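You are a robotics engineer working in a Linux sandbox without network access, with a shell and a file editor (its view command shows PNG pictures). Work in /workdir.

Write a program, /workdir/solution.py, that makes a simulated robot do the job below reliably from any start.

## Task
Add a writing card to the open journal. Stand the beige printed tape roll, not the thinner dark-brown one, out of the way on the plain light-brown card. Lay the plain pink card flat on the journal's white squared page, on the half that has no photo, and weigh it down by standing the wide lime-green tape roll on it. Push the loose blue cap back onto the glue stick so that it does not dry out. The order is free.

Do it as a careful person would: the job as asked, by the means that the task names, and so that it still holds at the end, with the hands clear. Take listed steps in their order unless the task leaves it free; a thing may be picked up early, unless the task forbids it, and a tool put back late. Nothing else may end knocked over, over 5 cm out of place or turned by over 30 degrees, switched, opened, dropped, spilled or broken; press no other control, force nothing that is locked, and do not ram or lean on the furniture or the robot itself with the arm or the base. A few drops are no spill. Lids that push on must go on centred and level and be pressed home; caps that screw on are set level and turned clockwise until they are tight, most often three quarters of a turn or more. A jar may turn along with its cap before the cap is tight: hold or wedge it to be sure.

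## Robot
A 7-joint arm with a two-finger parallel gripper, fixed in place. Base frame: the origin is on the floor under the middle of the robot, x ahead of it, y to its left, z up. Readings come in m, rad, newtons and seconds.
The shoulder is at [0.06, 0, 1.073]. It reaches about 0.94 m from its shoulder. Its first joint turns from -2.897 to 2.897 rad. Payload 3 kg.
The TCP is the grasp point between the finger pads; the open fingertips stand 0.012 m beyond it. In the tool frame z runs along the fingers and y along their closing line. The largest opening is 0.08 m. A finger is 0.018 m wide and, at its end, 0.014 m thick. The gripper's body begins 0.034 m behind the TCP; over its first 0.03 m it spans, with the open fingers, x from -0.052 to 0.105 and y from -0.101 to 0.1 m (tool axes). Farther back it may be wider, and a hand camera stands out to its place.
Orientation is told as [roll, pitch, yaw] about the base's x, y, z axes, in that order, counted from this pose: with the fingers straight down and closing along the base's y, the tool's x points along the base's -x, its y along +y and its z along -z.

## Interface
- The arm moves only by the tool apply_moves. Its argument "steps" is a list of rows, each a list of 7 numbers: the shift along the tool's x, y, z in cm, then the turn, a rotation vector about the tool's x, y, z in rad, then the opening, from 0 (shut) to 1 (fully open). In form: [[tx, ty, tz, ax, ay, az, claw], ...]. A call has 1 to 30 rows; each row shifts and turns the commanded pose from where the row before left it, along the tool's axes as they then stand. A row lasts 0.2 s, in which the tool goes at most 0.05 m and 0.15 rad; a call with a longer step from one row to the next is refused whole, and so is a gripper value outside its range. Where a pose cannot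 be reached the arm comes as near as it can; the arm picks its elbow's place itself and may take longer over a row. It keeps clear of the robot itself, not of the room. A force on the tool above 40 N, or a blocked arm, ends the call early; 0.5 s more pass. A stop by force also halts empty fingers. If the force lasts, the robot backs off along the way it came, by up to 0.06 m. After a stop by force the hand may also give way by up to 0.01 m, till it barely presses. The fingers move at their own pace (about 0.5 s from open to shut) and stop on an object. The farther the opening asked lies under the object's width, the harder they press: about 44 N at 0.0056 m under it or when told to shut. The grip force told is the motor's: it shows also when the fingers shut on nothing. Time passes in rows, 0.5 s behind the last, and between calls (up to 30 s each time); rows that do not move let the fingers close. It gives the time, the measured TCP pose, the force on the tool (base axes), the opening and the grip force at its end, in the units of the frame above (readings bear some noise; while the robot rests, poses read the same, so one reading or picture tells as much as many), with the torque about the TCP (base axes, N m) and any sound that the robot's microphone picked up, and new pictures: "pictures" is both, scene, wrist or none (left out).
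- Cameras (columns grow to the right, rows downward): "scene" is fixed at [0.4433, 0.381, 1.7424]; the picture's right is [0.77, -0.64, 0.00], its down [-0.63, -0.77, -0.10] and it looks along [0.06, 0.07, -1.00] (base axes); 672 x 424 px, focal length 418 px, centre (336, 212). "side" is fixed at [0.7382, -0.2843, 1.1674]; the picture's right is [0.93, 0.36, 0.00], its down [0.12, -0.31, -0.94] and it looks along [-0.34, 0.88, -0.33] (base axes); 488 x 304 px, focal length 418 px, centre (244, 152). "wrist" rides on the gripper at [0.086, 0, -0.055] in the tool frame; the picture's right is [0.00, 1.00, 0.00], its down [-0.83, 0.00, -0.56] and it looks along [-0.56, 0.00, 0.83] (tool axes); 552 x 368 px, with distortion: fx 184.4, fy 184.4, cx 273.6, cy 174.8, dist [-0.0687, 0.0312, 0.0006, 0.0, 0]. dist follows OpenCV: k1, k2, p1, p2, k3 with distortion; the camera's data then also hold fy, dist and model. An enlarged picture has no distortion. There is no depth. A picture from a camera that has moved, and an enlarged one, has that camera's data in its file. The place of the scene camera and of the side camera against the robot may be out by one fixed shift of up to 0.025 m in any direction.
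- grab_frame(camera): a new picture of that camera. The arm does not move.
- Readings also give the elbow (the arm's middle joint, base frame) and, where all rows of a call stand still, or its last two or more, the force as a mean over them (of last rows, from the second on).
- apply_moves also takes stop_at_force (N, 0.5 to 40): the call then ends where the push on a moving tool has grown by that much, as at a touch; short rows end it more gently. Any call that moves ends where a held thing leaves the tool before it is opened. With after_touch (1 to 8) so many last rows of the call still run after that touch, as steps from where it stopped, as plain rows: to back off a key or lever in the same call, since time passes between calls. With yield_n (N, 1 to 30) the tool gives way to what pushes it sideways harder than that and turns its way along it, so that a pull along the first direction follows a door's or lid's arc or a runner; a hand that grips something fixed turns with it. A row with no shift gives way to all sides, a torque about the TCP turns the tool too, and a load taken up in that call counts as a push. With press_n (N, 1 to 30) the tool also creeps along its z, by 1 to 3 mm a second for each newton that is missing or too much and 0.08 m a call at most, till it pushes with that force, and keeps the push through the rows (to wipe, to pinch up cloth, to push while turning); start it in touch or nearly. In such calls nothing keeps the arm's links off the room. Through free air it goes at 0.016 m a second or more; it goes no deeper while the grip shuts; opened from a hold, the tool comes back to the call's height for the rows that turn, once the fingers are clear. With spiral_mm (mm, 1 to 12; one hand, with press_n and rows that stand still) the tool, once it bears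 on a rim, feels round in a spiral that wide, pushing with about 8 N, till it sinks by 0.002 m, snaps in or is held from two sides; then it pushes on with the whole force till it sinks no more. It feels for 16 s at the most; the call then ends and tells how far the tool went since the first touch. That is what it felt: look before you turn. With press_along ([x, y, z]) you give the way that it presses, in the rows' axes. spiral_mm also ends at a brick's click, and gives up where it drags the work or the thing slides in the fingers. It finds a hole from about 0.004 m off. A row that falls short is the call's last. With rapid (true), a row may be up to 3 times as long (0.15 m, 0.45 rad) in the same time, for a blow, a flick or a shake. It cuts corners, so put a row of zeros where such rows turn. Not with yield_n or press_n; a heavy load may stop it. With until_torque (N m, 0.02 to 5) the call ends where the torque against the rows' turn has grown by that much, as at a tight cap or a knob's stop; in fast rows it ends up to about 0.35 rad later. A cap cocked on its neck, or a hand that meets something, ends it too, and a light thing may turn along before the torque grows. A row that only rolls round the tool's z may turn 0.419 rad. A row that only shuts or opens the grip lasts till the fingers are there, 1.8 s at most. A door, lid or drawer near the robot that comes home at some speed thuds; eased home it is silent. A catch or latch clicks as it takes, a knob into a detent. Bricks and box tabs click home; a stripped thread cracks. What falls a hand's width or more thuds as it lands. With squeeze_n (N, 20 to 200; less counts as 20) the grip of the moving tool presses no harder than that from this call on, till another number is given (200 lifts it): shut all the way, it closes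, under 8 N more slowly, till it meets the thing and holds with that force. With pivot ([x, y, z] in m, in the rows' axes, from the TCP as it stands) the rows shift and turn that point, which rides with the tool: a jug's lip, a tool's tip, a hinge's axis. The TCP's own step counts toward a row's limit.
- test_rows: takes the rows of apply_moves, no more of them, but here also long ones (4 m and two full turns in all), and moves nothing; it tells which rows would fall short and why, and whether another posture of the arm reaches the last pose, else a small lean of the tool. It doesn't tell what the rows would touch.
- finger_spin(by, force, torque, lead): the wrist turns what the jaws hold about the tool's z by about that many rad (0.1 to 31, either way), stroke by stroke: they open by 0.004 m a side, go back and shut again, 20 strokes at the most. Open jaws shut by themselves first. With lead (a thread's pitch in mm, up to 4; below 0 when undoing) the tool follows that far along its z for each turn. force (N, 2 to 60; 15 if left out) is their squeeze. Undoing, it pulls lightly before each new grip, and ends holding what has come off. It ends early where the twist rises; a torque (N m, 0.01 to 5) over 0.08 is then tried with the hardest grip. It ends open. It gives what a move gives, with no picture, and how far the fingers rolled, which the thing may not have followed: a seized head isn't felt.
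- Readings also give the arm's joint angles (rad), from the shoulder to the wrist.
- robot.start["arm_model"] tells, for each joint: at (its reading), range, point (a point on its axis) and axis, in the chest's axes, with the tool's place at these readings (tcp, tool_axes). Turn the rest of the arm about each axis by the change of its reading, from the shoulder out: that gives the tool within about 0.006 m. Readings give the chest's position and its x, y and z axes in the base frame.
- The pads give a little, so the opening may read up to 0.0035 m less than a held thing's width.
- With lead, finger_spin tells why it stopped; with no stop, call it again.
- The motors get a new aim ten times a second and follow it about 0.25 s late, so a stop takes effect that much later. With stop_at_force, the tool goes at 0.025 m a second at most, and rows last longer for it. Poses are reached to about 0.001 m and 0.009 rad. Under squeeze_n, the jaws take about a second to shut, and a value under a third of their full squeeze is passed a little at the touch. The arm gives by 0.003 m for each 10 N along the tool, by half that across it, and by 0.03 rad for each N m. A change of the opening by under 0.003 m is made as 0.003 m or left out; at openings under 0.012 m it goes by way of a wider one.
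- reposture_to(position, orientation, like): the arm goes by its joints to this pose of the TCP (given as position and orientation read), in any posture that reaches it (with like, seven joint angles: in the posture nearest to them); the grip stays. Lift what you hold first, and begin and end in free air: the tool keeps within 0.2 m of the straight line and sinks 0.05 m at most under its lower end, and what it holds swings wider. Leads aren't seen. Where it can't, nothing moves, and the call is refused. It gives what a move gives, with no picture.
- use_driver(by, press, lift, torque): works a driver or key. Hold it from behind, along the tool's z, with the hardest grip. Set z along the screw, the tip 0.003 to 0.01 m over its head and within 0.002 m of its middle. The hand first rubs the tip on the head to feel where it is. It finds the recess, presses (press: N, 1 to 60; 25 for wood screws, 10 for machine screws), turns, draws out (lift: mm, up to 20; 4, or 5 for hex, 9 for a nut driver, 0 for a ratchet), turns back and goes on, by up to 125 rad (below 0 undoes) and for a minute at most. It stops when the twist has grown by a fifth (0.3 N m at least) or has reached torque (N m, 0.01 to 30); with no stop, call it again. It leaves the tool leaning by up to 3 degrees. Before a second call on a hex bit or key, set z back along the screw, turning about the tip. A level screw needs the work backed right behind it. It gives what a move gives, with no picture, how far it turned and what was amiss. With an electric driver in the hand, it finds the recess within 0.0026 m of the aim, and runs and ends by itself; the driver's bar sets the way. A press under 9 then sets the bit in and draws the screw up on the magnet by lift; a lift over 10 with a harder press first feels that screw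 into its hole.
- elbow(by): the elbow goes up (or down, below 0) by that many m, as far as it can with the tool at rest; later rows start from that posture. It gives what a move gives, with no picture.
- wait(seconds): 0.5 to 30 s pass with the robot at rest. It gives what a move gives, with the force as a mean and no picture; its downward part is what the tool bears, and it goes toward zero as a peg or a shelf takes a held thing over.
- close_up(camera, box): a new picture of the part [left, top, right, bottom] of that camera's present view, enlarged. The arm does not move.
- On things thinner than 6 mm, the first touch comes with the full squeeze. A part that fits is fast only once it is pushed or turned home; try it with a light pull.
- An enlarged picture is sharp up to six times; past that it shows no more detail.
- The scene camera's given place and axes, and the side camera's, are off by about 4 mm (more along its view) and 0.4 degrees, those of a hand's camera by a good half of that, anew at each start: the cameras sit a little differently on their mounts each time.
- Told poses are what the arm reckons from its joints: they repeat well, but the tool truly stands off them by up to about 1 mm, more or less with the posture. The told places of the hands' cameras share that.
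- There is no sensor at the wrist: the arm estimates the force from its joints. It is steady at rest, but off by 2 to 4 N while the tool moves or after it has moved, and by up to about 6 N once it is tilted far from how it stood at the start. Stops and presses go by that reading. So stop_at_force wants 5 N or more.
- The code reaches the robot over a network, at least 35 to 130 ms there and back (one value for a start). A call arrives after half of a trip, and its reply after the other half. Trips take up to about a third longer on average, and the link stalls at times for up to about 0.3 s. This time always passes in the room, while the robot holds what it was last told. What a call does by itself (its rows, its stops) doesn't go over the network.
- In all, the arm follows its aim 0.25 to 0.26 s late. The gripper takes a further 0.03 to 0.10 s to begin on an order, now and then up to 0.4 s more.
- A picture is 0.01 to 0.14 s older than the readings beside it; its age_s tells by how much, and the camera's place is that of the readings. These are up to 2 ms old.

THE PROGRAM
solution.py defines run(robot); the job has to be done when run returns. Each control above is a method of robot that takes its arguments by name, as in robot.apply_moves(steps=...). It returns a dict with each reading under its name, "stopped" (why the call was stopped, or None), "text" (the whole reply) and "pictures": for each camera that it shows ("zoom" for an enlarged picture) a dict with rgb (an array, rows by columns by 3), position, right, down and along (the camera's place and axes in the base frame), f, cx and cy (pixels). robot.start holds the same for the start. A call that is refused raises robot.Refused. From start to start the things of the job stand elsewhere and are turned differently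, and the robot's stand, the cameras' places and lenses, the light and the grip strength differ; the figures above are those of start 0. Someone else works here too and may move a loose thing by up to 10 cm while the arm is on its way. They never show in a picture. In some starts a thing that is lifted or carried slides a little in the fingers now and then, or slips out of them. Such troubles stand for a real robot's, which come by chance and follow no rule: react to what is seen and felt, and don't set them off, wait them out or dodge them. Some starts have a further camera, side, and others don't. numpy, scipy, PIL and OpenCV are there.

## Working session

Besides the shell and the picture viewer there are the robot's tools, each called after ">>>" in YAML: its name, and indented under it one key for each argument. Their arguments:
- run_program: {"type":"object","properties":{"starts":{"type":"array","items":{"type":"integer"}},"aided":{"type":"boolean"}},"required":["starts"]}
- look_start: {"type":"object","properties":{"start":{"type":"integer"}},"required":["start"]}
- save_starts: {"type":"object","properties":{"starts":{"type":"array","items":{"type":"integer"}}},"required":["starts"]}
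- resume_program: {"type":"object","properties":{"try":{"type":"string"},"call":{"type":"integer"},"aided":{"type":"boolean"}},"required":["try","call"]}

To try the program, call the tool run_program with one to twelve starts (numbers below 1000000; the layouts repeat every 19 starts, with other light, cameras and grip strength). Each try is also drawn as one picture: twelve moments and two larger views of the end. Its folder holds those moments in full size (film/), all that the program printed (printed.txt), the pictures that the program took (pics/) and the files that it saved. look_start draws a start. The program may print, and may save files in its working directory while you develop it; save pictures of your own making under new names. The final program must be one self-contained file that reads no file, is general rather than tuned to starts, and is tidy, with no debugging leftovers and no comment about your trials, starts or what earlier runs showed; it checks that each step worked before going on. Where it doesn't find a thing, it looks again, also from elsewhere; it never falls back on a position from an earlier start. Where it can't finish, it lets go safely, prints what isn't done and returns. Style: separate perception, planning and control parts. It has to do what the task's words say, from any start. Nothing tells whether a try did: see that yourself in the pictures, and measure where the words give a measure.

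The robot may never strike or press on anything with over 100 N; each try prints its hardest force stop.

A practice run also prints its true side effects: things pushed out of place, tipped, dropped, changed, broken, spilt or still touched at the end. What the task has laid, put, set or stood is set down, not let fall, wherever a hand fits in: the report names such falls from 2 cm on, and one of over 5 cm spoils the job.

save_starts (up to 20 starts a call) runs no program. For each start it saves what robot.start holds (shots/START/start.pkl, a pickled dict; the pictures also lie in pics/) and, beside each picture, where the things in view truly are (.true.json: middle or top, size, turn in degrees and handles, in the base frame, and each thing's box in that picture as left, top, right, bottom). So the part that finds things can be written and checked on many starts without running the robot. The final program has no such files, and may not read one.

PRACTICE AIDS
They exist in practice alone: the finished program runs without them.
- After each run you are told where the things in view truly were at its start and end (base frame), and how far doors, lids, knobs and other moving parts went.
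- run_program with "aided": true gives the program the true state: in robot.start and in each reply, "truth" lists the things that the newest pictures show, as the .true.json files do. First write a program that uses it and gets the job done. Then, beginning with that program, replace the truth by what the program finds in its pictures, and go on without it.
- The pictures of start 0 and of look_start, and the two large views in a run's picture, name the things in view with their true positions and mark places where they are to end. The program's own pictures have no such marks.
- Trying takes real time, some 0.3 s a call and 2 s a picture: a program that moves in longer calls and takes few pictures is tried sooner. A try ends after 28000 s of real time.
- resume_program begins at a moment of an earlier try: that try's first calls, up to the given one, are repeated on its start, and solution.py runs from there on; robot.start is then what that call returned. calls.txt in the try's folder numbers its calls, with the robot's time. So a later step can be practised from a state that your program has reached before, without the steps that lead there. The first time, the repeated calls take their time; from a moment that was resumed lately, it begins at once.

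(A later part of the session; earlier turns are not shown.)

>>> run_program:
  starts: [300,301,302,303,304,305,306,307,308,309]
  aided: true

```text
start 300: the program ran to its end; ended at 276 s after 176 calls; force stops 0; side effects: none; picture: runs/038_start300/film.png
truly, at the start (base frame, m): vintage label tape roll middle [0.347, 0.706, 0.767], turned 72.0 degrees; kraft journalling card middle [0.216, 0.392, 0.75], turned 165.0 degrees; pink journalling card middle [0.338, 0.32, 0.75], turned 124.0 degrees; squared page lower half top [0.371, 0.699, 0.754], turned 2.0 degrees; wide lime tape roll middle [0.109, 0.731, 0.766], turned 157.0 degrees; glue stick middle [0.508, 0.406, 0.79], turned -173.0 degrees; black journal pen middle [0.006, 0.547, 0.755], turned 2.0 degrees; pen cap middle [0.06, 0.549, 0.756], turned 2.0 degrees; meadow sticker photo middle [-0.023, 0.616, 0.751], turned 0.0 degrees; beach sticker photo middle [-0.107, 0.616, 0.751], turned 0.0 degrees; sticker liner board middle [-0.065, 0.68, 0.751], turned 0.0 degrees; floral washi strip middle [-0.02, 0.692, 0.751], turned 1.0 degrees; vintage washi strip middle [-0.11, 0.692, 0.751], turned 2.0 degrees; star washi strip middle [-0.02, 0.728, 0.751], turned -1.0 degrees; navy washi strip middle [-0.11, 0.728, 0.751], turned 0.0 degrees; cream journalling card middle [-0.215, 0.69, 0.75], turned 4.0 degrees
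truly, at the end (base frame, m): vintage label tape roll middle [0.216, 0.392, 0.763], turned 71.0 degrees; kraft journalling card middle [0.216, 0.392, 0.75], turned 165.0 degrees; pink journalling card middle [0.369, 0.7, 0.755], turned -180.0 degrees; squared page lower half top [0.371, 0.699, 0.754], turned 2.0 degrees; wide lime tape roll middle [0.369, 0.7, 0.771], turned 137.0 degrees; glue stick middle [0.51, 0.408, 0.79], turned -173.0 degrees; glue cap middle [0.51, 0.408, 0.829], turned -174.0 degrees; bead page marker middle [0.437, 0.643, 0.755], turned to 0.4 degrees (shut -100.0, open 100.0); bead page marker middle [0.421, 0.642, 0.755], turned to 0.4 degrees (shut -100.0, open 100.0); small kraft tape roll middle [0.623, 0.66, 0.756], turned -78.0 degrees; double-sided tape roll middle [0.738, 0.588, 0.754], turned -93.0 degrees; playground photo middle [0.708, 0.661, 0.751], its own corners [[0.68, 0.599, 0.751], [0.756, 0.613, 0.751], [0.735, 0.723, 0.751], [0.66, 0.709, 0.751]], 100% lying open; black tape roll middle [0.617, 0.719, 0.756], turned -125.0 degrees; botanical book page middle [0.728, 0.658, 0.75], its own corners [[0.69, 0.57, 0.75], [0.808, 0.605, 0.75], [0.766, 0.747, 0.75], [0.648, 0.712, 0.75]], 100% lying open; checked page middle [0.468, 0.758, 0.757], turned to -0.0 degrees (shut 0.0, open 180.0); tea-stained page middle [0.47, 0.758, 0.756], turned to -0.0 degrees (shut 0.0, open 180.0)
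truly, parts that move: bead page marker turns from -100 (shut) to 100 (open) degrees: 0.4 at the start, 0.4 to 0.4 on the way, 0.4 at the end; bead page marker turns from -100 (shut) to 100 (open) degrees: 0.4 at the start, 0.4 to 0.4 on the way, 0.4 at the end; squared page turns from 0 (shut) to 180 (open) degrees: 180 at the start, 180 to 180.1 on the way, 180 at the end; journal front cover turns from 0 (shut) to 180 (open) degrees: 180 at the start, 180 to 180 on the way, 180 at the end; checked page turns from 0 (shut) to 180 (open) degrees: -0 at the start, -0 to -0 on the way, -0 at the end; tea-stained page turns from 0 (shut) to 180 (open) degrees: -0 at the start, -0 to -0 on the way, -0 at the end; blue page turns from 0 (shut) to 180 (open) degrees: -0 at the start, -0 to -0 on the way, -0 at the end; wallet flap turns from 179 (shut) to 0 (open) degrees: -0 at the start, -0 to -0 on the way, -0 at the end
All done.
card [0.3 1.5] -2 lime [ 0.2 -0.1] beige [-0.3  0.5] |

start 301: the program ran to its end; ended at 286 s after 198 calls; force stops 0; side effects: none; picture: runs/038_start301/film.png
truly, at the start (base frame, m): vintage label tape roll middle [0.427, 0.702, 0.767], turned -28.0 degrees; kraft journalling card middle [0.247, 0.372, 0.75], turned 46.0 degrees; pink journalling card middle [0.36, 0.333, 0.75], turned -172.0 degrees; squared page lower half top [0.421, 0.699, 0.754], turned 2.0 degrees; wide lime tape roll middle [0.159, 0.731, 0.766], turned 157.0 degrees; glue stick middle [0.708, 0.338, 0.79], turned -61.0 degrees
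truly, at the end (base frame, m): vintage label tape roll middle [0.248, 0.371, 0.763], turned -27.0 degrees; kraft journalling card middle [0.247, 0.372, 0.75], turned 46.0 degrees; pink journalling card middle [0.419, 0.7, 0.755], turned -180.0 degrees; squared page lower half top [0.421, 0.699, 0.754], turned 2.0 degrees; wide lime tape roll middle [0.421, 0.698, 0.771], turned 137.0 degrees; glue stick middle [0.707, 0.338, 0.79], turned -60.0 degrees; glue cap middle [0.707, 0.338, 0.829], turned -29.0 degrees; double-sided tape roll middle [0.788, 0.588, 0.754], turned -93.0 degrees; small kraft tape roll middle [0.673, 0.66, 0.756], turned -78.0 degrees; playground photo middle [0.758, 0.661, 0.751], its own corners [[0.73, 0.599, 0.751], [0.806, 0.613, 0.751], [0.785, 0.723, 0.751], [0.71, 0.709, 0.751]], 100% lying open; botanical book page middle [0.778, 0.658, 0.75], its own corners [[0.74, 0.57, 0.75], [0.858, 0.605, 0.75], [0.816, 0.747, 0.75], [0.698, 0.712, 0.75]], 100% lying open; bead page marker middle [0.487, 0.643, 0.755], turned to 0.4 degrees (shut -100.0, open 100.0); bead page marker middle [0.471, 0.642, 0.755], turned to 0.4 degrees (shut -100.0, open 100.0); black tape roll middle [0.667, 0.719, 0.756], turned -125.0 degrees; navy tape roll middle [0.744, 0.715, 0.757], turned 16.0 degrees; poem page middle [0.856, 0.685, 0.751], its own corners [[0.745, 0.633, 0.751], [0.885, 0.566, 0.75], [0.965, 0.737, 0.763], [0.828, 0.805, 0.75]], 100% lying open
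truly, parts that move: bead page marker turns from -100 (shut) to 100 (open) degrees: 0.4 at the start, 0.4 to 0.4 on the way, 0.4 at the end; bead page marker turns from -100 (shut) to 100 (open) degrees: 0.4 at the start, 0.4 to 0.4 on the way, 0.4 at the end; squared page turns from 0 (shut) to 180 (open) degrees: 180 at the start, 180 to 180 on the way, 180 at the end; journal front cover turns from 0 (shut) to 180 (open) degrees: 180 at the start, 180 to 180 on the way, 180 at the end; checked page turns from 0 (shut) to 180 (open) degrees: -0 at the start, -0 to -0 on the way, -0 at the end; tea-stained page turns from 0 (shut) to 180 (open) degrees: -0 at the start, -0 to -0 on the way, -0 at the end; blue page turns from 0 (shut) to 180 (open) degrees: -0 at the start, -0 to -0 on the way, -0 at the end; wallet flap turns from 179 (shut) to 0 (open) degrees: -0 at the start, -0 to -0 on the way, -0 at the end
All done.
card [0.5 0.9] -2 lime [-1.2 -1.7] beige [-0.8  0. ] | #44 it slipped out of the fingers;

start 302: the program ran to its end; ended at 295 s after 190 calls; force stops 0; side effects: none; picture: runs/038_start302/film.png
truly, at the start (base frame, m): vintage label tape roll middle [0.64, -0.478, 0.767], turned -143.0 degrees; kraft journalling card middle [0.35, -0.303, 0.75], turned 45.0 degrees; pink journalling card middle [0.262, -0.461, 0.75], turned -179.0 degrees; squared page lower half top [0.649, -0.471, 0.754], turned -88.0 degrees; wide lime tape roll middle [0.681, -0.209, 0.766], turned 67.0 degrees; glue stick middle [0.254, -0.764, 0.79], turned -97.0 degrees
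truly, at the end (base frame, m): vintage label tape roll middle [0.351, -0.305, 0.763], turned -151.0 degrees; kraft journalling card middle [0.35, -0.303, 0.75], turned 45.0 degrees; pink journalling card middle [0.65, -0.471, 0.755], turned -90.0 degrees; squared page lower half top [0.649, -0.471, 0.754], turned -88.0 degrees; wide lime tape roll middle [0.65, -0.473, 0.771], turned 47.0 degrees; glue stick middle [0.254, -0.763, 0.79], turned -97.0 degrees; glue cap middle [0.254, -0.763, 0.829], turned -105.0 degrees; double-sided tape roll middle [0.538, -0.838, 0.754], turned 177.0 degrees; small kraft tape roll middle [0.61, -0.723, 0.756], turned -168.0 degrees; playground photo middle [0.611, -0.808, 0.751], its own corners [[0.549, -0.78, 0.751], [0.563, -0.856, 0.751], [0.673, -0.835, 0.751], [0.659, -0.76, 0.751]], 100% lying open; botanical book page middle [0.608, -0.828, 0.75], its own corners [[0.52, -0.79, 0.75], [0.555, -0.908, 0.75], [0.697, -0.866, 0.75], [0.662, -0.748, 0.75]], 100% lying open
truly, parts that move: squared page turns from 0 (shut) to 180 (open) degrees: 180 at the start, 180 to 180 on the way, 180 at the end; journal front cover turns from 0 (shut) to 180 (open) degrees: 180 at the start, 180 to 180 on the way, 180 at the end; checked page turns from 0 (shut) to 180 (open) degrees: -0 at the start, -0 to -0 on the way, -0 at the end; tea-stained page turns from 0 (shut) to 180 (open) degrees: -0 at the start, -0 to -0 on the way, -0 at the end; blue page turns from 0 (shut) to 180 (open) degrees: -0 at the start, -0 to -0 on the way, -0 at the end; bead page marker turns from -100 (shut) to 100 (open) degrees: 0.4 at the start, 0.4 to 0.4 on the way, 0.4 at the end; bead page marker turns from -100 (shut) to 100 (open) degrees: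 0.4 at the start, 0.4 to 0.4 on the way, 0.4 at the end; wallet flap turns from 179 (shut) to 0 (open) degrees: -0 at the start, -0 to -0 on the way, -0 at the end
All done.
card [0.3 0.2] -2 lime [ 0.2 -2. ] beige [ 0.4 -2.1] |

start 303: the program ran to its end; ended at 276 s after 196 calls; force stops 0; side effects: none; picture: runs/038_start303/film.png
truly, at the start (base frame, m): vintage label tape roll middle [0.398, 0.695, 0.767], turned -103.0 degrees; kraft journalling card middle [0.282, 0.497, 0.75], turned -90.0 degrees; pink journalling card middle [0.407, 0.449, 0.75], turned 159.0 degrees; squared page lower half top [0.421, 0.699, 0.754], turned 2.0 degrees; wide lime tape roll middle [0.159, 0.731, 0.766], turned 157.0 degrees; glue stick middle [0.758, 0.347, 0.79], turned 161.0 degrees; glue cap middle [0.61, 0.49, 0.764], turned 0.0 degrees
truly, at the end (base frame, m): vintage label tape roll middle [0.282, 0.498, 0.763], turned -101.0 degrees; kraft journalling card middle [0.282, 0.497, 0.75], turned -90.0 degrees; pink journalling card middle [0.421, 0.699, 0.755], turned -179.0 degrees; squared page lower half top [0.421, 0.699, 0.754], turned 2.0 degrees; wide lime tape roll middle [0.422, 0.701, 0.771], turned 137.0 degrees; glue stick middle [0.759, 0.348, 0.79], turned 160.0 degrees; glue cap middle [0.759, 0.348, 0.829], turned -16.0 degrees; double-sided tape roll middle [0.788, 0.588, 0.754], turned -93.0 degrees; small kraft tape roll middle [0.673, 0.66, 0.756], turned -78.0 degrees; playground photo middle [0.758, 0.661, 0.751], its own corners [[0.73, 0.599, 0.751], [0.806, 0.613, 0.751], [0.785, 0.723, 0.751], [0.71, 0.709, 0.751]], 100% lying open; botanical book page middle [0.778, 0.658, 0.75], its own corners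 [[0.74, 0.57, 0.75], [0.858, 0.605, 0.75], [0.816, 0.747, 0.75], [0.698, 0.712, 0.75]], 100% lying open; poem page middle [0.856, 0.685, 0.751], its own corners [[0.745, 0.633, 0.751], [0.885, 0.566, 0.75], [0.965, 0.737, 0.763], [0.828, 0.805, 0.75]], 100% lying open; navy tape roll middle [0.744, 0.715, 0.757], turned 16.0 degrees; bead page marker middle [0.487, 0.643, 0.755], turned to 0.4 degrees (shut -100.0, open 100.0); black tape roll middle [0.667, 0.719, 0.756], turned -125.0 degrees; bead page marker middle [0.471, 0.642, 0.755], turned to 0.4 degrees (shut -100.0, open 100.0)
truly, parts that move: bead page marker turns from -100 (shut) to 100 (open) degrees: 0.4 at the start, 0.4 to 0.4 on the way, 0.4 at the end; bead page marker turns from -100 (shut) to 100 (open) degrees: 0.4 at the start, 0.4 to 0.4 on the way, 0.4 at the end; squared page turns from 0 (shut) to 180 (open) degrees: 180 at the start, 180 to 180 on the way, 180 at the end; journal front cover turns from 0 (shut) to 180 (open) degrees: 180 at the start, 180 to 180 on the way, 180 at the end; checked page turns from 0 (shut) to 180 (open) degrees: -0 at the start, -0 to -0 on the way, -0 at the end; tea-stained page turns from 0 (shut) to 180 (open) degrees: -0 at the start, -0 to -0 on the way, -0 at the end; blue page turns from 0 (shut) to 180 (open) degrees: -0 at the start, -0 to -0 on the way, -0 at the end; wallet flap turns from 179 (shut) to 0 (open) degrees: -0 at the start, -0 to -0 on the way, -0 at the end
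All done.
card [ 0.7 -0.8] -1 lime [ 1.8 -0.7] beige [1.5 0.3] |

start 304: the program ran to its end; ended at 262 s after 196 calls; force stops 0; side effects: none; picture: runs/038_start304/film.png
truly, at the start (base frame, m): vintage label tape roll middle [0.449, 0.684, 0.767], turned -25.0 degrees; kraft journalling card middle [0.346, 0.486, 0.75], turned 51.0 degrees; pink journalling card middle [0.413, 0.318, 0.75], turned -154.0 degrees; squared page lower half top [0.471, 0.699, 0.754], turned 2.0 degrees; wide lime tape roll middle [0.209, 0.731, 0.766], turned 157.0 degrees; glue stick middle [0.759, 0.343, 0.79], turned 45.0 degrees; pen cap middle [0.16, 0.549, 0.756], turned 2.0 degrees; black journal pen middle [0.106, 0.547, 0.755], turned 2.0 degrees
truly, at the end (base frame, m): vintage label tape roll middle [0.346, 0.488, 0.763], turned -26.0 degrees; kraft journalling card middle [0.346, 0.486, 0.75], turned 51.0 degrees; pink journalling card middle [0.468, 0.7, 0.755], turned -180.0 degrees; squared page lower half top [0.471, 0.699, 0.754], turned 2.0 degrees; wide lime tape roll middle [0.468, 0.697, 0.771], turned -151.0 degrees; glue stick middle [0.758, 0.343, 0.79], turned 44.0 degrees; glue cap middle [0.758, 0.343, 0.829], turned -14.0 degrees; double-sided tape roll middle [0.838, 0.588, 0.754], turned -93.0 degrees; small kraft tape roll middle [0.723, 0.66, 0.756], turned -78.0 degrees; playground photo middle [0.808, 0.661, 0.751], its own corners [[0.78, 0.599, 0.751], [0.856, 0.613, 0.751], [0.835, 0.723, 0.751], [0.76, 0.709, 0.751]], 100% lying open; botanical book page middle [0.828, 0.658, 0.75], its own corners [[0.79, 0.57, 0.75], [0.908, 0.605, 0.75], [0.866, 0.747, 0.75], [0.748, 0.712, 0.75]], 100% lying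 open; bead page marker middle [0.537, 0.643, 0.755], turned to 0.4 degrees (shut -100.0, open 100.0); bead page marker middle [0.521, 0.642, 0.755], turned to 0.4 degrees (shut -100.0, open 100.0); black tape roll middle [0.717, 0.719, 0.756], turned -125.0 degrees; navy tape roll middle [0.794, 0.715, 0.757], turned 16.0 degrees; poem page middle [0.906, 0.685, 0.751], its own corners [[0.795, 0.633, 0.751], [0.935, 0.566, 0.75], [1.015, 0.737, 0.763], [0.878, 0.805, 0.75]], 100% lying open
truly, parts that move: bead page marker turns from -100 (shut) to 100 (open) degrees: 0.4 at the start, 0.4 to 0.4 on the way, 0.4 at the end; squared page turns from 0 (shut) to 180 (open) degrees: 180 at the start, 180 to 180.1 on the way, 180 at the end; journal front cover turns from 0 (shut) to 180 (open) degrees: 180 at the start, 180 to 180 on the way, 180 at the end; checked page turns from 0 (shut) to 180 (open) degrees: -0 at the start, -0 to -0 on the way, -0 at the end; tea-stained page turns from 0 (shut) to 180 (open) degrees: -0 at the start, -0 to -0 on the way, -0 at the end; blue page turns from 0 (shut) to 180 (open) degrees: -0 at the start, -0 to -0 on the way, -0 at the end; bead page marker turns from -100 (shut) to 100 (open) degrees: 0.4 at the start, 0.4 to 0.4 on the way, 0.4 at the end; bead page marker turns from -100 (shut) to 100 (open) degrees: 0.4 at the start, 0.4 to 0.4 on the way, 0.4 at the end
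All done.
card [0.4 3.1] -2 lime [-1. -0.] beige [ 2.2 -0.4] | #124 the lime roll has moved;

start 305: the program ran to its end; ended at 536 s after 361 calls; force stops 0; side effects: none; picture: runs/038_start305/film.png
truly, at the start (base frame, m): vintage label tape roll middle [0.451, 0.713, 0.767], turned -31.0 degrees; kraft journalling card middle [0.327, 0.509, 0.75], turned -103.0 degrees; pink journalling card middle [0.363, 0.333, 0.75], turned -77.0 degrees; squared page lower half top [0.471, 0.699, 0.754], turned 2.0 degrees; wide lime tape roll middle [0.209, 0.731, 0.766], turned 157.0 degrees; glue stick middle [0.757, 0.387, 0.79], turned 154.0 degrees
truly, at the end (base frame, m): vintage label tape roll middle [0.327, 0.509, 0.763], turned 12.0 degrees; kraft journalling card middle [0.326, 0.51, 0.75], turned -103.0 degrees; pink journalling card middle [0.472, 0.7, 0.755], turned 1.0 degrees; squared page lower half top [0.471, 0.699, 0.754], turned 2.0 degrees; wide lime tape roll middle [0.469, 0.696, 0.771], turned 135.0 degrees; glue stick middle [0.757, 0.387, 0.79], turned 154.0 degrees; glue cap middle [0.757, 0.387, 0.829], turned -11.0 degrees; double-sided tape roll middle [0.838, 0.588, 0.754], turned -93.0 degrees; small kraft tape roll middle [0.723, 0.66, 0.756], turned -78.0 degrees; playground photo middle [0.808, 0.661, 0.751], its own corners [[0.78, 0.599, 0.751], [0.856, 0.613, 0.751], [0.835, 0.723, 0.751], [0.76, 0.709, 0.751]], 100% lying open; botanical book page middle [0.828, 0.658, 0.75], its own corners [[0.79, 0.57, 0.75], [0.908, 0.605, 0.75], [0.866, 0.747, 0.75], [0.748, 0.712, 0.75]], 100% lying open; bead page marker middle [0.537, 0.643, 0.755], turned to 0.4 degrees (shut -100.0, open 100.0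); bead page marker middle [0.521, 0.642, 0.755], turned to 0.4 degrees (shut -100.0, open 100.0); black tape roll middle [0.717, 0.719, 0.756], turned -125.0 degrees; navy tape roll middle [0.794, 0.715, 0.757], turned 16.0 degrees; poem page middle [0.906, 0.685, 0.751], its own corners [[0.795, 0.633, 0.751], [0.935, 0.566, 0.75], [1.015, 0.737, 0.763], [0.878, 0.805, 0.75]], 100% lying open
truly, parts that move: bead page marker turns from -100 (shut) to 100 (open) degrees: 0.4 at the start, 0.4 to 0.4 on the way, 0.4 at the end; bead page marker turns from -100 (shut) to 100 (open) degrees: 0.4 at the start, 0.4 to 0.4 on the way, 0.4 at the end; squared page turns from 0 (shut) to 180 (open) degrees: 180 at the start, 180 to 180.1 on the way, 180 at the end; journal front cover turns from 0 (shut) to 180 (open) degrees: 180 at the start, 180 to 180 on the way, 180 at the end; checked page turns from 0 (shut) to 180 (open) degrees: -0 at the start, -0.1 to -0 on the way, -0.1 at the end; tea-stained page turns from 0 (shut) to 180 (open) degrees: -0 at the start, -0 to -0 on the way, -0 at the end; blue page turns from 0 (shut) to 180 (open) degrees: -0 at the start, -0 to -0 on the way, -0 at the end; wallet flap turns from 179 (shut) to 0 (open) degrees: -0 at the start, -0 to 0.1 on the way, 0.1 at the end
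All done.
card [ 0.  -0.7] -1 lime [-3.1  2.8] beige [-1.4 -0.1] | #52 it slipped out of the fingers; #68 it slipped out of the fingers; #87 it slipped out of the fingers; #104 it slipped out of the fingers; #120 the beige roll has moved; #126 the beige roll is still on the page;

start 306: the program ran to its end; ended at 278 s after 189 calls; force stops 0; side effects: none; picture: runs/038_start306/film.png
truly, at the start (base frame, m): vintage label tape roll middle [0.649, -0.458, 0.767], turned 104.0 degrees; kraft journalling card middle [0.313, -0.299, 0.75], turned 146.0 degrees; pink journalling card middle [0.264, -0.472, 0.75], turned 48.0 degrees; squared page lower half top [0.649, -0.471, 0.754], turned -88.0 degrees; wide lime tape roll middle [0.681, -0.209, 0.766], turned 67.0 degrees; glue stick middle [0.209, -0.78, 0.79], turned 90.0 degrees; black journal pen middle [0.497, -0.106, 0.755], turned -88.0 degrees; pen cap middle [0.499, -0.16, 0.756], turned -88.0 degrees; meadow sticker photo middle [0.566, -0.077, 0.751], turned -90.0 degrees; beach sticker photo middle [0.566, 0.007, 0.751], turned -90.0 degrees; floral washi strip middle [0.642, -0.08, 0.751], turned -89.0 degrees; sticker liner board middle [0.63, -0.035, 0.751], turned -90.0 degrees; vintage washi strip middle [0.642, 0.01, 0.751], turned -88.0 degrees; star washi strip middle [0.678, -0.08, 0.751], turned -91.0 degrees; navy washi strip middle [0.678, 0.01, 0.751], turned -90.0 degrees; word sticker middle [0.724, -0.09, 0.751], turned -90.0 degrees
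truly, at the end (base frame, m): vintage label tape roll middle [0.315, -0.301, 0.763], turned 92.0 degrees; kraft journalling card middle [0.314, -0.3, 0.75], turned 146.0 degrees; pink journalling card middle [0.65, -0.467, 0.755], turned 90.0 degrees; squared page lower half top [0.649, -0.471, 0.754], turned -88.0 degrees; wide lime tape roll middle [0.65, -0.469, 0.771], turned 48.0 degrees; glue stick middle [0.208, -0.779, 0.79], turned 90.0 degrees; glue cap middle [0.208, -0.779, 0.829], turned -109.0 degrees; double-sided tape roll middle [0.538, -0.838, 0.754], turned 177.0 degrees; small kraft tape roll middle [0.61, -0.723, 0.756], turned -168.0 degrees; playground photo middle [0.611, -0.808, 0.751], its own corners [[0.549, -0.78, 0.751], [0.563, -0.856, 0.751], [0.673, -0.835, 0.751], [0.659, -0.76, 0.751]], 100% lying open; botanical book page middle [0.608, -0.828, 0.75], its own corners [[0.52, -0.79, 0.75], [0.555, -0.908, 0.75], [0.697, -0.866, 0.75], [0.662, -0.748, 0.75]], 100% lying open
truly, parts that move: bead page marker turns from -100 (shut) to 100 (open) degrees: 0.4 at the start, 0.4 to 0.4 on the way, 0.4 at the end; bead page marker turns from -100 (shut) to 100 (open) degrees: 0.4 at the start, 0.4 to 0.4 on the way, 0.4 at the end; squared page turns from 0 (shut) to 180 (open) degrees: 180 at the start, 180 to 180 on the way, 180 at the end; journal front cover turns from 0 (shut) to 180 (open) degrees: 180 at the start, 180 to 180 on the way, 180 at the end; checked page turns from 0 (shut) to 180 (open) degrees: -0 at the start, -0 to -0 on the way, -0 at the end; tea-stained page turns from 0 (shut) to 180 (open) degrees: -0 at the start, -0 to -0 on the way, -0 at the end; blue page turns from 0 (shut) to 180 (open) degrees: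 -0 at the start, -0 to -0 on the way, -0 at the end; wallet flap turns from 179 (shut) to 0 (open) degrees: -0 at the start, -0 to -0 on the way, -0 at the end
All done.
card [1.1 3.6] -2 lime [ 0.1 -1.3] beige [ 0.9 -0.6] |

start 307: the program ran to its end; ended at 341 s after 215 calls; force stops 0; side effects: none; picture: runs/038_start307/film.png
truly, at the start (base frame, m): vintage label tape roll middle [0.631, 0.505, 0.767], turned -54.0 degrees; kraft journalling card middle [0.302, 0.394, 0.75], turned 59.0 degrees; pink journalling card middle [0.405, 0.268, 0.75], turned 140.0 degrees; squared page lower half top [0.65, 0.48, 0.754], turned -43.0 degrees; wide lime tape roll middle [0.487, 0.687, 0.766], turned 112.0 degrees; glue stick middle [0.774, -0.097, 0.79], turned 30.0 degrees; pen cap middle [0.324, 0.594, 0.756], turned -43.0 degrees; black journal pen middle [0.285, 0.63, 0.755], turned -43.0 degrees; meadow sticker photo middle [0.313, 0.699, 0.751], turned -45.0 degrees; beach sticker photo middle [0.254, 0.759, 0.751], turned -45.0 degrees
truly, at the end (base frame, m): vintage label tape roll middle [0.302, 0.393, 0.763], turned -37.0 degrees; kraft journalling card middle [0.302, 0.394, 0.75], turned 59.0 degrees; pink journalling card middle [0.649, 0.483, 0.755], turned 135.0 degrees; squared page lower half top [0.651, 0.48, 0.754], turned -43.0 degrees; wide lime tape roll middle [0.649, 0.482, 0.771], turned 93.0 degrees; glue stick middle [0.774, -0.098, 0.79], turned 32.0 degrees; glue cap middle [0.774, -0.098, 0.829], turned -69.0 degrees; double-sided tape roll middle [0.832, 0.142, 0.754], turned -138.0 degrees; botanical book page middle [0.874, 0.199, 0.75], its own corners [[0.785, 0.163, 0.75], [0.893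, 0.104, 0.75], [0.963, 0.235, 0.75], [0.855, 0.293, 0.75]], 100% lying open; playground photo middle [0.862, 0.215, 0.751], its own corners [[0.799, 0.19, 0.751], [0.862, 0.147, 0.751], [0.925, 0.239, 0.751], [0.862, 0.283, 0.751]], 100% lying open; poem page middle [0.949, 0.162, 0.751], its own corners [[0.833, 0.204, 0.751], [0.884, 0.057, 0.75], [1.062, 0.122, 0.763], [1.013, 0.267, 0.75]], 100% lying open; small kraft tape roll middle [0.802, 0.274, 0.756], turned -123.0 degrees; navy tape roll middle [0.89, 0.263, 0.757], turned -29.0 degrees; charcoal tape roll middle [0.936, 0.241, 0.761], turned 18.0 degrees; peach paper sheet middle [0.948, 0.231, 0.75], its own corners [[0.844, 0.196, 0.75], [0.959, 0.121, 0.75], [1.053, 0.267, 0.75], [0.938, 0.341, 0.75]], 100% lying open; scalloped note card middle [0.946, 0.26, 0.751], its own corners [[0.908, 0.262, 0.751], [0.964, 0.226, 0.751], [0.985, 0.259, 0.75], [0.929, 0.295, 0.751]], 100% lying open
truly, parts that move: squared page turns from 0 (shut) to 180 (open) degrees: 180 at the start, 180 to 180 on the way, 180 at the end; journal front cover turns from 0 (shut) to 180 (open) degrees: 180 at the start, 180 to 180 on the way, 180 at the end; checked page turns from 0 (shut) to 180 (open) degrees: -0 at the start, -0 to -0 on the way, -0 at the end; tea-stained page turns from 0 (shut) to 180 (open) degrees: -0 at the start, -0 to -0 on the way, -0 at the end; blue page turns from 0 (shut) to 180 (open) degrees: -0 at the start, -0 to -0 on the way, -0 at the end; wallet flap turns from 179 (shut) to 0 (open) degrees: -0 at the start, -0 to -0 on the way, -0 at the end; bead page marker turns from -100 (shut) to 100 (open) degrees: 0.4 at the start, 0.4 to 0.4 on the way, 0.4 at the end; bead page marker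 turns from -100 (shut) to 100 (open) degrees: 0.4 at the start, 0.4 to 0.4 on the way, 0.4 at the end
All done.
card [0.5 2.6] -2 lime [0.  0.2] beige [-1.2 -0.8] |

start 308: the program ran to its end; ended at 338 s after 234 calls; force stops 0; side effects: none; picture: runs/038_start308/film.png
truly, at the start (base frame, m): vintage label tape roll middle [0.485, 0.699, 0.767], turned 112.0 degrees; kraft journalling card middle [0.322, 0.464, 0.75], turned 156.0 degrees; pink journalling card middle [0.44, 0.406, 0.75], turned 154.0 degrees; squared page lower half top [0.471, 0.699, 0.754], turned 2.0 degrees; wide lime tape roll middle [0.209, 0.731, 0.766], turned 157.0 degrees; glue stick middle [0.726, 0.291, 0.79], turned -9.0 degrees; pen cap middle [0.16, 0.549, 0.756], turned 2.0 degrees; black journal pen middle [0.106, 0.547, 0.755], turned 2.0 degrees; meadow sticker photo middle [0.077, 0.616, 0.751], turned 0.0 degrees; beach sticker photo middle [-0.007, 0.616, 0.751], turned 0.0 degrees
truly, at the end (base frame, m): vintage label tape roll middle [0.322, 0.464, 0.763], turned 113.0 degrees; kraft journalling card middle [0.322, 0.464, 0.75], turned 156.0 degrees; pink journalling card middle [0.468, 0.7, 0.755], turned -180.0 degrees; squared page lower half top [0.471, 0.699, 0.754], turned 2.0 degrees; wide lime tape roll middle [0.468, 0.699, 0.771], turned 137.0 degrees; glue stick middle [0.725, 0.29, 0.79], turned -8.0 degrees; glue cap middle [0.725, 0.29, 0.829], turned -40.0 degrees; double-sided tape roll middle [0.838, 0.588, 0.754], turned -93.0 degrees; small kraft tape roll middle [0.723, 0.66, 0.756], turned -78.0 degrees; bead page marker middle [0.537, 0.643, 0.755], turned to 0.4 degrees (shut -100.0, open 100.0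); bead page marker middle [0.521, 0.642, 0.755], turned to 0.4 degrees (shut -100.0, open 100.0); playground photo middle [0.808, 0.661, 0.751], its own corners [[0.78, 0.599, 0.751], [0.856, 0.613, 0.751], [0.835, 0.723, 0.751], [0.76, 0.709, 0.751]], 100% lying open; botanical book page middle [0.828, 0.658, 0.75], its own corners [[0.79, 0.57, 0.75], [0.908, 0.605, 0.75], [0.866, 0.747, 0.75], [0.748, 0.712, 0.75]], 100% lying open
truly, parts that move: bead page marker turns from -100 (shut) to 100 (open) degrees: 0.4 at the start, 0.4 to 0.4 on the way, 0.4 at the end; bead page marker turns from -100 (shut) to 100 (open) degrees: 0.4 at the start, 0.4 to 0.4 on the way, 0.4 at the end; squared page turns from 0 (shut) to 180 (open) degrees: 180 at the start, 180 to 180 on the way, 180 at the end; journal front cover turns from 0 (shut) to 180 (open) degrees: 180 at the start, 180 to 180 on the way, 180 at the end; checked page turns from 0 (shut) to 180 (open) degrees: -0 at the start, -0 to -0 on the way, -0 at the end; tea-stained page turns from 0 (shut) to 180 (open) degrees: -0 at the start, -0 to -0 on the way, -0 at the end; blue page turns from 0 (shut) to 180 (open) degrees: -0 at the start, -0 to -0 on the way, -0 at the end; wallet flap turns from 179 (shut) to 0 (open) degrees: -0 at the start, -0 to -0 on the way, -0 at the end
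All done.
card [0.2 3. ] -2 lime [0.3 0.3] beige [ 0.2 -0. ] | #50 the beige roll has moved; #149 it slipped out of the fingers; #189 it slipped out of the fingers;

start 309: the program ran to its end; ended at 279 s after 204 calls; force stops 0; side effects: none; picture: runs/038_start309/film.png
truly, at the start (base frame, m): vintage label tape roll middle [0.412, 0.708, 0.767], turned -35.0 degrees; kraft journalling card middle [0.241, 0.489, 0.75], turned -21.0 degrees; pink journalling card middle [0.383, 0.389, 0.75], turned 48.0 degrees; squared page lower half top [0.421, 0.699, 0.754], turned 2.0 degrees; wide lime tape roll middle [0.159, 0.731, 0.766], turned 157.0 degrees; glue stick middle [0.632, 0.278, 0.79], turned -156.0 degrees; black journal pen middle [0.056, 0.547, 0.755], turned 2.0 degrees; pen cap middle [0.11, 0.549, 0.756], turned 2.0 degrees; meadow sticker photo middle [0.027, 0.616, 0.751], turned 0.0 degrees; beach sticker photo middle [-0.057, 0.616, 0.751], turned 0.0 degrees; sticker liner board middle [-0.015, 0.68, 0.751], turned 0.0 degrees; floral washi strip middle [0.03, 0.692, 0.751], turned 1.0 degrees; vintage washi strip middle [-0.06, 0.692, 0.751], turned 2.0 degrees; star washi strip middle [0.03, 0.728, 0.751], turned -1.0 degrees; navy washi strip middle [-0.06, 0.728, 0.751], turned 0.0 degrees; cream journalling card middle [-0.165, 0.69, 0.75], turned 4.0 degrees
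truly, at the end (base frame, m): vintage label tape roll middle [0.24, 0.488, 0.763], turned -29.0 degrees; kraft journalling card middle [0.241, 0.489, 0.75], turned -21.0 degrees; pink journalling card middle [0.419, 0.7, 0.755], turned 0.0 degrees; squared page lower half top [0.421, 0.699, 0.754], turned 2.0 degrees; wide lime tape roll middle [0.42, 0.699, 0.771], turned 137.0 degrees; glue stick middle [0.631, 0.277, 0.79], turned -156.0 degrees; glue cap middle [0.631, 0.277, 0.829], turned -27.0 degrees; double-sided tape roll middle [0.788, 0.588, 0.754], turned -93.0 degrees; bead page marker middle [0.487, 0.643, 0.755], turned to 0.4 degrees (shut -100.0, open 100.0); bead page marker middle [0.471, 0.642, 0.755], turned to 0.4 degrees (shut -100.0, open 100.0); small kraft tape roll middle [0.673, 0.66, 0.756], turned -78.0 degrees
truly, parts that move: bead page marker turns from -100 (shut) to 100 (open) degrees: 0.4 at the start, 0.4 to 0.4 on the way, 0.4 at the end; bead page marker turns from -100 (shut) to 100 (open) degrees: 0.4 at the start, 0.4 to 0.4 on the way, 0.4 at the end; squared page turns from 0 (shut) to 180 (open) degrees: 180 at the start, 180 to 180 on the way, 180 at the end; journal front cover turns from 0 (shut) to 180 (open) degrees: 180 at the start, 180 to 180 on the way, 180 at the end; checked page turns from 0 (shut) to 180 (open) degrees: -0 at the start, -0 to -0 on the way, -0 at the end; tea-stained page turns from 0 (shut) to 180 (open) degrees: -0 at the start, -0 to -0 on the way, -0 at the end; blue page turns from 0 (shut) to 180 (open) degrees: -0 at the start, -0 to -0 on the way, -0 at the end; wallet flap turns from 179 (shut) to 0 (open) degrees: -0 at the start, -0 to -0 on the way, -0 at the end
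All done.
card [-0.6  2.2] -2 lime [-1.  -1.5] beige [-1.1  1. ] | #159 it slipped out of the fingers;
```

```bash
cd /workdir && awk '/^take beige/{f=1} f' runs/038_start305/log.txt | grep -v "SEE\|^locate\|^recover" | grep -n "TRUE\|squeeze\|PRINT\|stopped\|^carry\|  -> " | cut -c1-170 | head -48; for r in 301 308 309; do grep -B5 "slipped" runs/038_start$r/log.txt | grep "carry\|TRUE\|put_card\|pinch" | cut -c1-100; done
```

```text
6:  #51 apply 3 {'squeeze_n': 30} t 79.4 [0.4515, 0.7133, 0.7735] F [-1.0, -0.9, -1.2] w 0.0464 q0.3,-0.7 
7:carry beige roll
8:  #52 apply 2  t 80.6 [0.451, 0.7138, 0.7995] F [0.9, -1.4, -0.6] w 0.0324 q0.3,-0.6 stopped in row 2: the held thing left the tool; the commanded pose is now the measu
9:PRINT Setback: it slipped out of the fingers
16:  -> [array([ 0.81,  1.07,  0.77,  2.5 , -0.18, -0.24]), array([0.57, 1.09, 0.77, 0.  , 0.  , 0.3 ])]
22:  #67 apply 3 {'squeeze_n': 30} t 106.6 [0.4502, 0.7141, 0.7724] F [-0.9, -2.3, 1.8] w 0.0462 q0.3,-0.7 
23:carry beige roll
24:  #68 apply 2  t 107.8 [0.4509, 0.7137, 0.7994] F [-1.0, -2.1, -0.1] w 0.0322 q0.3,-0.7 stopped in row 2: the held thing left the tool; the commanded pose is now the m
25:PRINT Setback: it slipped out of the fingers
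34:  -> [array([ 0.82,  1.07,  0.77,  2.5 , -0.18, -0.24]), array([ 0.57,  1.09,  0.77,  0.  , -0.  ,  0.3 ])]
40:  #85 apply 3 {'squeeze_n': 30} t 136.2 [0.4501, 0.7158, 0.7735] F [0.0, -2.1, -1.3] w 0.0462 q0.3,-0.6 
41:carry beige roll
43:  #87 apply 25  t 138.3 [0.4489, 0.7129, 0.7991] F [-0.4, -0.2, -0.1] w 0.0112 q0.3,-0.6 stopped in row 1: the held thing left the tool; the commanded pose is now the 
44:PRINT Setback: it slipped out of the fingers
51:  -> [array([ 0.82,  1.07,  0.77,  2.5 , -0.18, -0.24]), array([ 0.57,  1.09,  0.77,  0.  , -0.  ,  0.3 ])]
57:  #102 apply 3 {'squeeze_n': 30} t 164.4 [0.4502, 0.7166, 0.7736] F [0.1, -2.6, -0.1] w 0.046 q0.3,-0.7 
58:carry beige roll
59:   TRUE vintage l [0.451, 0.717, 0.792] -35.0 0
61:   TRUE vintage l [0.405, 0.656, 0.765] -80.0 6
62:  #104 apply 25  t 168.5 [0.3967, 0.6294, 0.8002] F [0.1, -2.0, -1.3] w 0.0112 q0.2,-0.4 stopped in row 11: the held thing left the tool; the commanded pose is now the
63:PRINT Setback: it slipped out of the fingers
71:  -> [array([ 0.74,  1.09,  0.77,  0.  ,  0.  , -0.  ]), array([ 0.57,  1.09,  0.77,  0.  ,  0.  , -0.  ])]
76:PRINT Setback: the beige roll has moved
81:PRINT Setback: the beige roll is still on the page
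86:PRINT Setback: the beige roll is still on the page
91:PRINT Setback: the beige roll is still on the page
96:PRINT Setback: the beige roll is still on the page
101:PRINT Setback: the beige roll is still on the page
108:  -> [array([ 0.78,  0.68,  0.77,  0.  , -0.  , -0.1 ]), array([ 0.8 ,  0.51,  0.84,  0.  ,  0.  , -0.1 ])]
114:  #163 apply 3 {'squeeze_n': 40} t 243.2 [0.6594, 0.4897, 0.7701] F [0.2, -0.5, 1.8] w 0.026 q-0.0,0.0 
115:carry cap
116:   TRUE glue cap [0.66, 0.489, 0.884] 0.0 0
118:   TRUE glue cap [0.758, 0.388, 0.884] -10.0 1
121:   TRUE glue cap [0.758, 0.388, 0.857] -11.0 0
126:  -> [0.756  0.3868 0.8354]
127:   TRUE glue cap [0.757, 0.387, 0.83] -10.0 0
128:  #172 apply 21 {'stop_at_force': 6} t 255.1 [0.7563, 0.3863, 0.8365] F [-1.5, -1.1, -0.3] w 0.026 q-0.1,0.1 stopped in row 20: the force on the tool changed by as mu
129:  #173 apply 5 {'stop_at_force': 5} t 256.9 [0.7559, 0.3863, 0.8365] F [0.4, -1.0, -0.5] w 0.026 q-0.1,0.1 stopped in row 5: the force on the tool changed by as much 
133:   TRUE glue cap [0.758, 0.387, 0.829] -11.0 0
147:  -> [array([ 0.74,  1.09,  0.77,  1.5 ,  0.  , -0.  ]), array([ 0.57,  1.09,  0.77,  0.  ,  0.  , -0.  ])]
153:  #203 apply 3 {'squeeze_n': 30} t 305.3 [0.4045, 0.6575, 0.7701] F [0.1, -0.4, 3.0] w 0.0464 q0.4,-0.4 
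154:carry beige roll
155:   TRUE vintage l [0.404, 0.651, 0.765] -75.0 7
157:  #205 apply 13  t 307.1 [0.403, 0.6543, 0.7982] F [1.0, -0.9, -1.4] w 0.0238 q0.4,-0.4 stopped in row 1: the held thing left the tool; the commanded pose is now the 
158:PRINT Setback: it slipped out of the fingers
165:  -> [array([ 0.74,  1.09,  0.77, -1.5 ,  0.  , -0.  ]), array([ 0.57,  1.09,  0.77,  0.  ,  0.  , -0.  ])]
171:  #220 apply 3 {'squeeze_n': 30} t 328.1 [0.4055, 0.6519, 0.769] F [-0.6, -1.2, 0.0] w 0.0468 q-0.1,0.1 
172:carry beige roll
carry beige roll
   TRUE vintage l [0.428, 0.702, 0.793] -28.0 0
   TRUE vintage l [0.404, 0.659, 0.767] -28.0 0
carry lime roll
carry cap
carry cap
```

```bash
cd /workdir && sed -n '/^correct_height/,/#72 /p' runs/038_start305/log.txt | cut -c1-175; grep -A1 "^plan_move beige" runs/034_start210/log.txt; sed -n '/#190 /,/#226 /p' runs/038_start305/log.txt | cut -c1-165 | grep -v "^locate"
```

```text
correct_height
  -> (array([-0.0002,  0.0018,  0.0014]), np.float64(0.7503000000000001))
  #38 apply 8  t 59.0 [0.3616, 0.3309, 0.902] F [-1.5, -0.3, -1.6] w 0.03 q-0.0,0.0 
locate beige roll
  #39 apply 11  t 61.9 [0.4365, 0.6831, 0.9005] F [-0.1, -3.3, -0.4] w 0.03 q0.1,-0.1 
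  #40 SEE beige roll [0.451  0.7138 0.7543] -119.6 score 0.85  err [-0.   0.8]
locate brown card
  #41 apply 6  t 63.9 [0.3269, 0.508, 0.8997] F [-0.6, 0.2, -0.7] w 0.03 q0.1,-0.1 
  #42 SEE brown card [0.327  0.5091 0.7503] 166.3 score 1.00  err [-0.   0.1]
locate beige roll
  #43 apply 6  t 66.1 [0.4357, 0.6831, 0.8999] F [-1.5, -0.3, -2.1] w 0.03 q0.1,-0.1 
  #44 SEE beige roll [0.4511 0.7134 0.7543] -119.1 score 0.85  err [0.1 0.4]
plan_move beige roll
  -> [array([ 0.81,  1.07,  0.77,  2.5 , -0.18, -0.24]), array([0.57, 1.09, 0.77, 0.  , 0.  , 0.3 ])]
take beige roll
  #45 apply 22  t 72.0 [0.4515, 0.7135, 0.8841] F [-1.4, -1.0, 0.9] w 0.08 q0.4,-0.6 
  #46 apply 2  t 73.0 [0.4511, 0.7135, 0.8139] F [0.2, -1.9, -0.3] w 0.08 q0.3,-0.6 
  #47 SEE beige roll [0.4509 0.7135 0.7543] -119.1 score 0.85  err [-0.1  0.5]
  #48 apply 11 {'stop_at_force': 6} t 76.0 [0.4503, 0.7135, 0.7732] F [-1.2, -0.9, 0.4] w 0.08 q0.3,-0.7 
  #49 SEE beige roll [0.4506 0.7136 0.7543] 23.8 score 0.64  err [-0.4  0.6]
  #50 apply 1 {'stop_at_force': 6} t 77.1 [0.4508, 0.7135, 0.7731] F [-1.9, -0.7, -1.5] w 0.08 q0.3,-0.7 
  #51 apply 3 {'squeeze_n': 30} t 79.4 [0.4515, 0.7133, 0.7735] F [-1.0, -0.9, -1.2] w 0.0464 q0.3,-0.7 
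carry beige roll
  #52 apply 2  t 80.6 [0.451, 0.7138, 0.7995] F [0.9, -1.4, -0.6] w 0.0324 q0.3,-0.6 stopped in row 2: the held thing left the tool; the commanded pose is now the measured one
PRINT Setback: it slipped out of the fingers
recover
  #53 apply 2  t 81.8 [0.4511, 0.7137, 0.7994] F [0.9, -1.4, -0.7] w 0.0424 q0.3,-0.6 
  #54 apply 6  t 83.7 [0.4504, 0.7136, 0.9057] F [0.1, 0.7, -2.4] w 0.0424 q0.4,-0.6 
locate beige roll
  #55 apply 22  t 88.8 [0.4338, 0.6835, 0.8999] F [1.1, 0.6, -2.4] w 0.0424 q0.1,-0.1 
  #56 SEE beige roll [0.4513 0.7139 0.7543] -120.3 score 0.82  err [0.3 0.9]
locate brown card
  #57 apply 6  t 91.0 [0.3281, 0.5083, 0.9009] F [-0.8, 0.3, -1.0] w 0.0424 q0.1,-0.1 
  #58 SEE brown card [0.327  0.509  0.7503] 166.3 score 1.00  err [-0. -0.]
locate beige roll
  #59 apply 6  t 93.0 [0.4339, 0.6842, 0.9] F [-0.1, -1.3, -1.7] w 0.0424 q0.1,-0.1 
  #60 SEE beige roll [0.4514 0.7138 0.7543] -120.2 score 0.85  err [0.4 0.8]
plan_move beige roll
  -> [array([ 0.81,  1.07,  0.77,  2.5 , -0.18, -0.24]), array([0.57, 1.09, 0.77, 0.  , 0.  , 0.3 ])]
take beige roll
  #61 apply 22  t 98.9 [0.4517, 0.7136, 0.8845] F [-0.2, 0.0, -0.7] w 0.0796 q0.4,-0.6 
  #62 apply 2  t 100.2 [0.4504, 0.714, 0.8138] F [-0.7, 0.2, -1.9] w 0.0796 q0.3,-0.7 
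  #63 SEE beige roll [0.4511 0.7139 0.7543] -120.2 score 0.85  err [0.1 0.9]
  #64 apply 11 {'stop_at_force': 6} t 103.2 [0.452, 0.7141, 0.7749] F [-0.6, -1.7, 1.0] w 0.0796 q0.3,-0.7 
  #65 SEE beige roll [0.4511 0.7138 0.7543] -120.2 score 0.85  err [0.1 0.8]
  #66 apply 1 {'stop_at_force': 6} t 104.4 [0.45, 0.714, 0.7721] F [-0.7, -2.4, 1.7] w 0.0796 q0.3,-0.7 
  #67 apply 3 {'squeeze_n': 30} t 106.6 [0.4502, 0.7141, 0.7724] F [-0.9, -2.3, 1.8] w 0.0462 q0.3,-0.7 
carry beige roll
  #68 apply 2  t 107.8 [0.4509, 0.7137, 0.7994] F [-1.0, -2.1, -0.1] w 0.0322 q0.3,-0.7 stopped in row 2: the held thing left the tool; the commanded pose is now the measured 
PRINT Setback: it slipped out of the fingers
recover
  #69 apply 2  t 109.1 [0.4509, 0.7137, 0.7996] F [-1.0, -1.8, -0.4] w 0.0424 q0.3,-0.7 
  #70 apply 6  t 111.0 [0.4506, 0.7135, 0.9053] F [-1.2, 0.2, -0.6] w 0.0424 q0.4,-0.6 
  #71 apply 3  t 112.2 [0.451, 0.7133, 1.0007] F [-1.2, 1.6, -1.2] w 0.0424 q0.4,-0.6 
  #72 repos 0  t 116.0 [0.3239, 0.4819, 1.0308] F [-1.0, 1.0, -1.1] w 0.0424 q0.1,-0.0 
plan_move beige roll
  -> [array([ 0.81,  1.07,  0.77,  2.5 , -0.18, -0.24]), array([0.58, 1.09, 0.77, 0.  , 0.  , 0.3 ])]
  #190 SEE capped stick [0.7574 0.3872 0.7503] -151.8 score 0.99  err [0.4 0.2]
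  #191 apply 13  t 290.4 [0.4012, 0.6475, 0.8989] F [-1.4, -1.2, -1.5] w 0.055 q0.2,-0.1 
  #192 SEE beige roll [0.4052 0.657  0.7503] -119.1 score 0.47  err [0.2 1. ]
  #193 apply 5  t 292.4 [0.3273, 0.5079, 0.9003] F [1.1, -1.0, -1.0] w 0.055 q0.2,-0.1 
  #194 SEE brown card [0.327  0.5089 0.7503] 166.2 score 1.00  err [-0.  -0.1]
  #195 apply 5  t 294.3 [0.3993, 0.6478, 0.9001] F [0.6, -2.0, -1.1] w 0.055 q0.1,-0.1 
  #196 SEE beige roll [0.4053 0.6569 0.7503] -119.6 score 0.52  err [0.3 0.9]
plan_move beige roll
  -> [array([ 0.74,  1.09,  0.77,  1.5 ,  0.  , -0.  ]), array([ 0.57,  1.09,  0.77,  0.  ,  0.  , -0.  ])]
take beige roll
  #197 apply 13  t 297.8 [0.4053, 0.657, 0.8729] F [0.1, -1.5, -0.2] w 0.08 q0.4,-0.4 
  #198 apply 2  t 298.9 [0.4048, 0.6565, 0.8088] F [-0.9, -1.3, 1.2] w 0.08 q0.4,-0.4 
  #199 SEE beige roll [0.4043 0.657  0.7503] -31.9 score 0.84  err [-0.7  1. ]
  #200 apply 10 {'stop_at_force': 6} t 301.9 [0.4047, 0.6578, 0.7703] F [1.0, -0.4, 0.4] w 0.08 q0.4,-0.4 
  #201 SEE beige roll [0.404  0.6578 0.7503] -31.9 score 0.44  err [-1.   1.8]
  #202 apply 1 {'stop_at_force': 6} t 303.1 [0.4039, 0.657, 0.7693] F [0.2, 0.0, 0.1] w 0.08 q0.4,-0.4 
  #203 apply 3 {'squeeze_n': 30} t 305.3 [0.4045, 0.6575, 0.7701] F [0.1, -0.4, 3.0] w 0.0464 q0.4,-0.4 
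carry beige roll
   TRUE vintage l [0.404, 0.651, 0.765] -75.0 7
  #204 apply 2  t 306.4 [0.4035, 0.6572, 0.7986] F [-0.7, -1.5, -3.7] w 0.0468 q0.4,-0.4 
  #205 apply 13  t 307.1 [0.403, 0.6543, 0.7982] F [1.0, -0.9, -1.4] w 0.0238 q0.4,-0.4 stopped in row 1: the held thing left the tool; the commanded pose is now the
PRINT Setback: it slipped out of the fingers
recover
  #206 apply 2  t 308.3 [0.403, 0.6546, 0.7986] F [0.4, -1.2, -1.8] w 0.0398 q0.4,-0.4 
  #207 apply 6  t 310.2 [0.4025, 0.6541, 0.9031] F [0.7, -0.3, -2.0] w 0.0398 q0.4,-0.3 
  #208 apply 12  t 313.3 [0.3989, 0.6471, 0.9005] F [-0.3, -0.8, -0.8] w 0.0398 q0.2,-0.1 
  #209 SEE beige roll [0.4037 0.6532 0.7503] -120.0 score 0.95  err [-0.3  1.2]
  #210 apply 5  t 315.2 [0.3265, 0.5086, 0.9007] F [-0.6, 0.7, -0.8] w 0.0398 q0.2,-0.1 
  #211 SEE brown card [0.3269 0.509  0.7503] 166.2 score 1.00  err [-0.1  0. ]
  #212 apply 5  t 317.1 [0.3986, 0.6434, 0.9] F [-0.6, -0.4, 1.3] w 0.0398 q0.2,-0.1 
  #213 SEE beige roll [0.4038 0.6534 0.7503] -119.0 score 0.73  err [-0.2  1.4]
plan_move beige roll
  -> [array([ 0.74,  1.09,  0.77, -1.5 ,  0.  , -0.  ]), array([ 0.57,  1.09,  0.77,  0.  ,  0.  , -0.  ])]
take beige roll
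  #214 apply 13  t 320.5 [0.4034, 0.6537, 0.8727] F [0.3, -1.0, -0.4] w 0.0798 q-0.1,0.1 
  #215 apply 2  t 321.7 [0.4048, 0.6534, 0.8092] F [0.9, 0.8, -2.0] w 0.0798 q-0.1,0.1 
  #216 SEE beige roll [0.4053 0.6514 0.7503] -119.0 score 0.73  err [ 1.3 -0.6]
  #217 apply 10 {'stop_at_force': 6} t 324.7 [0.4043, 0.6505, 0.7688] F [-0.5, 0.6, -0.2] w 0.0798 q-0.1,0.1 
  #218 SEE beige roll [0.4058 0.651  0.7503] 154.3 score 0.41  err [ 1.8 -1. ]
  #219 apply 1 {'stop_at_force': 6} t 325.9 [0.4061, 0.6514, 0.7694] F [-0.3, -1.2, -0.1] w 0.0798 q-0.1,0.1 
  #220 apply 3 {'squeeze_n': 30} t 328.1 [0.4055, 0.6519, 0.769] F [-0.6, -1.2, 0.0] w 0.0468 q-0.1,0.1 
carry beige roll
   TRUE vintage l [0.404, 0.654, 0.795] -75.0 6
  #221 apply 3  t 329.4 [0.4056, 0.6521, 0.7994] F [1.0, -0.4, -2.7] w 0.0468 q-0.1,0.1 
   TRUE vintage l [0.326, 0.507, 0.794] 12.0 6
  #222 apply 13  t 332.6 [0.3264, 0.5083, 0.7992] F [-0.8, 0.6, 0.3] w 0.0464 q0.2,-0.2 
  #223 SEE brown card [0.3274 0.5092 0.7503] 166.1 score 1.00  err [0.4 0.2]
set_down beige roll
  #224 apply 1  t 333.7 [0.3277, 0.5093, 0.7989] F [-1.4, -0.6, -1.1] w 0.0464 q0.2,-0.2 
   TRUE vintage l [0.327, 0.507, 0.782] 12.0 6
  #225 apply 3 {'stop_at_force': 6} t 334.9 [0.3281, 0.5088, 0.7867] F [-0.1, 0.7, 1.4] w 0.0464 q0.2,-0.2 
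   TRUE vintage l [0.326, 0.508, 0.77] 12.0 5
  #226 apply 30 {'stop_at_force': 5} t 341.6 [0.3273, 0.5095, 0.775] F [-0.3, -0.3, -1.2] w 0.0464 q0.2,-0.2 
```

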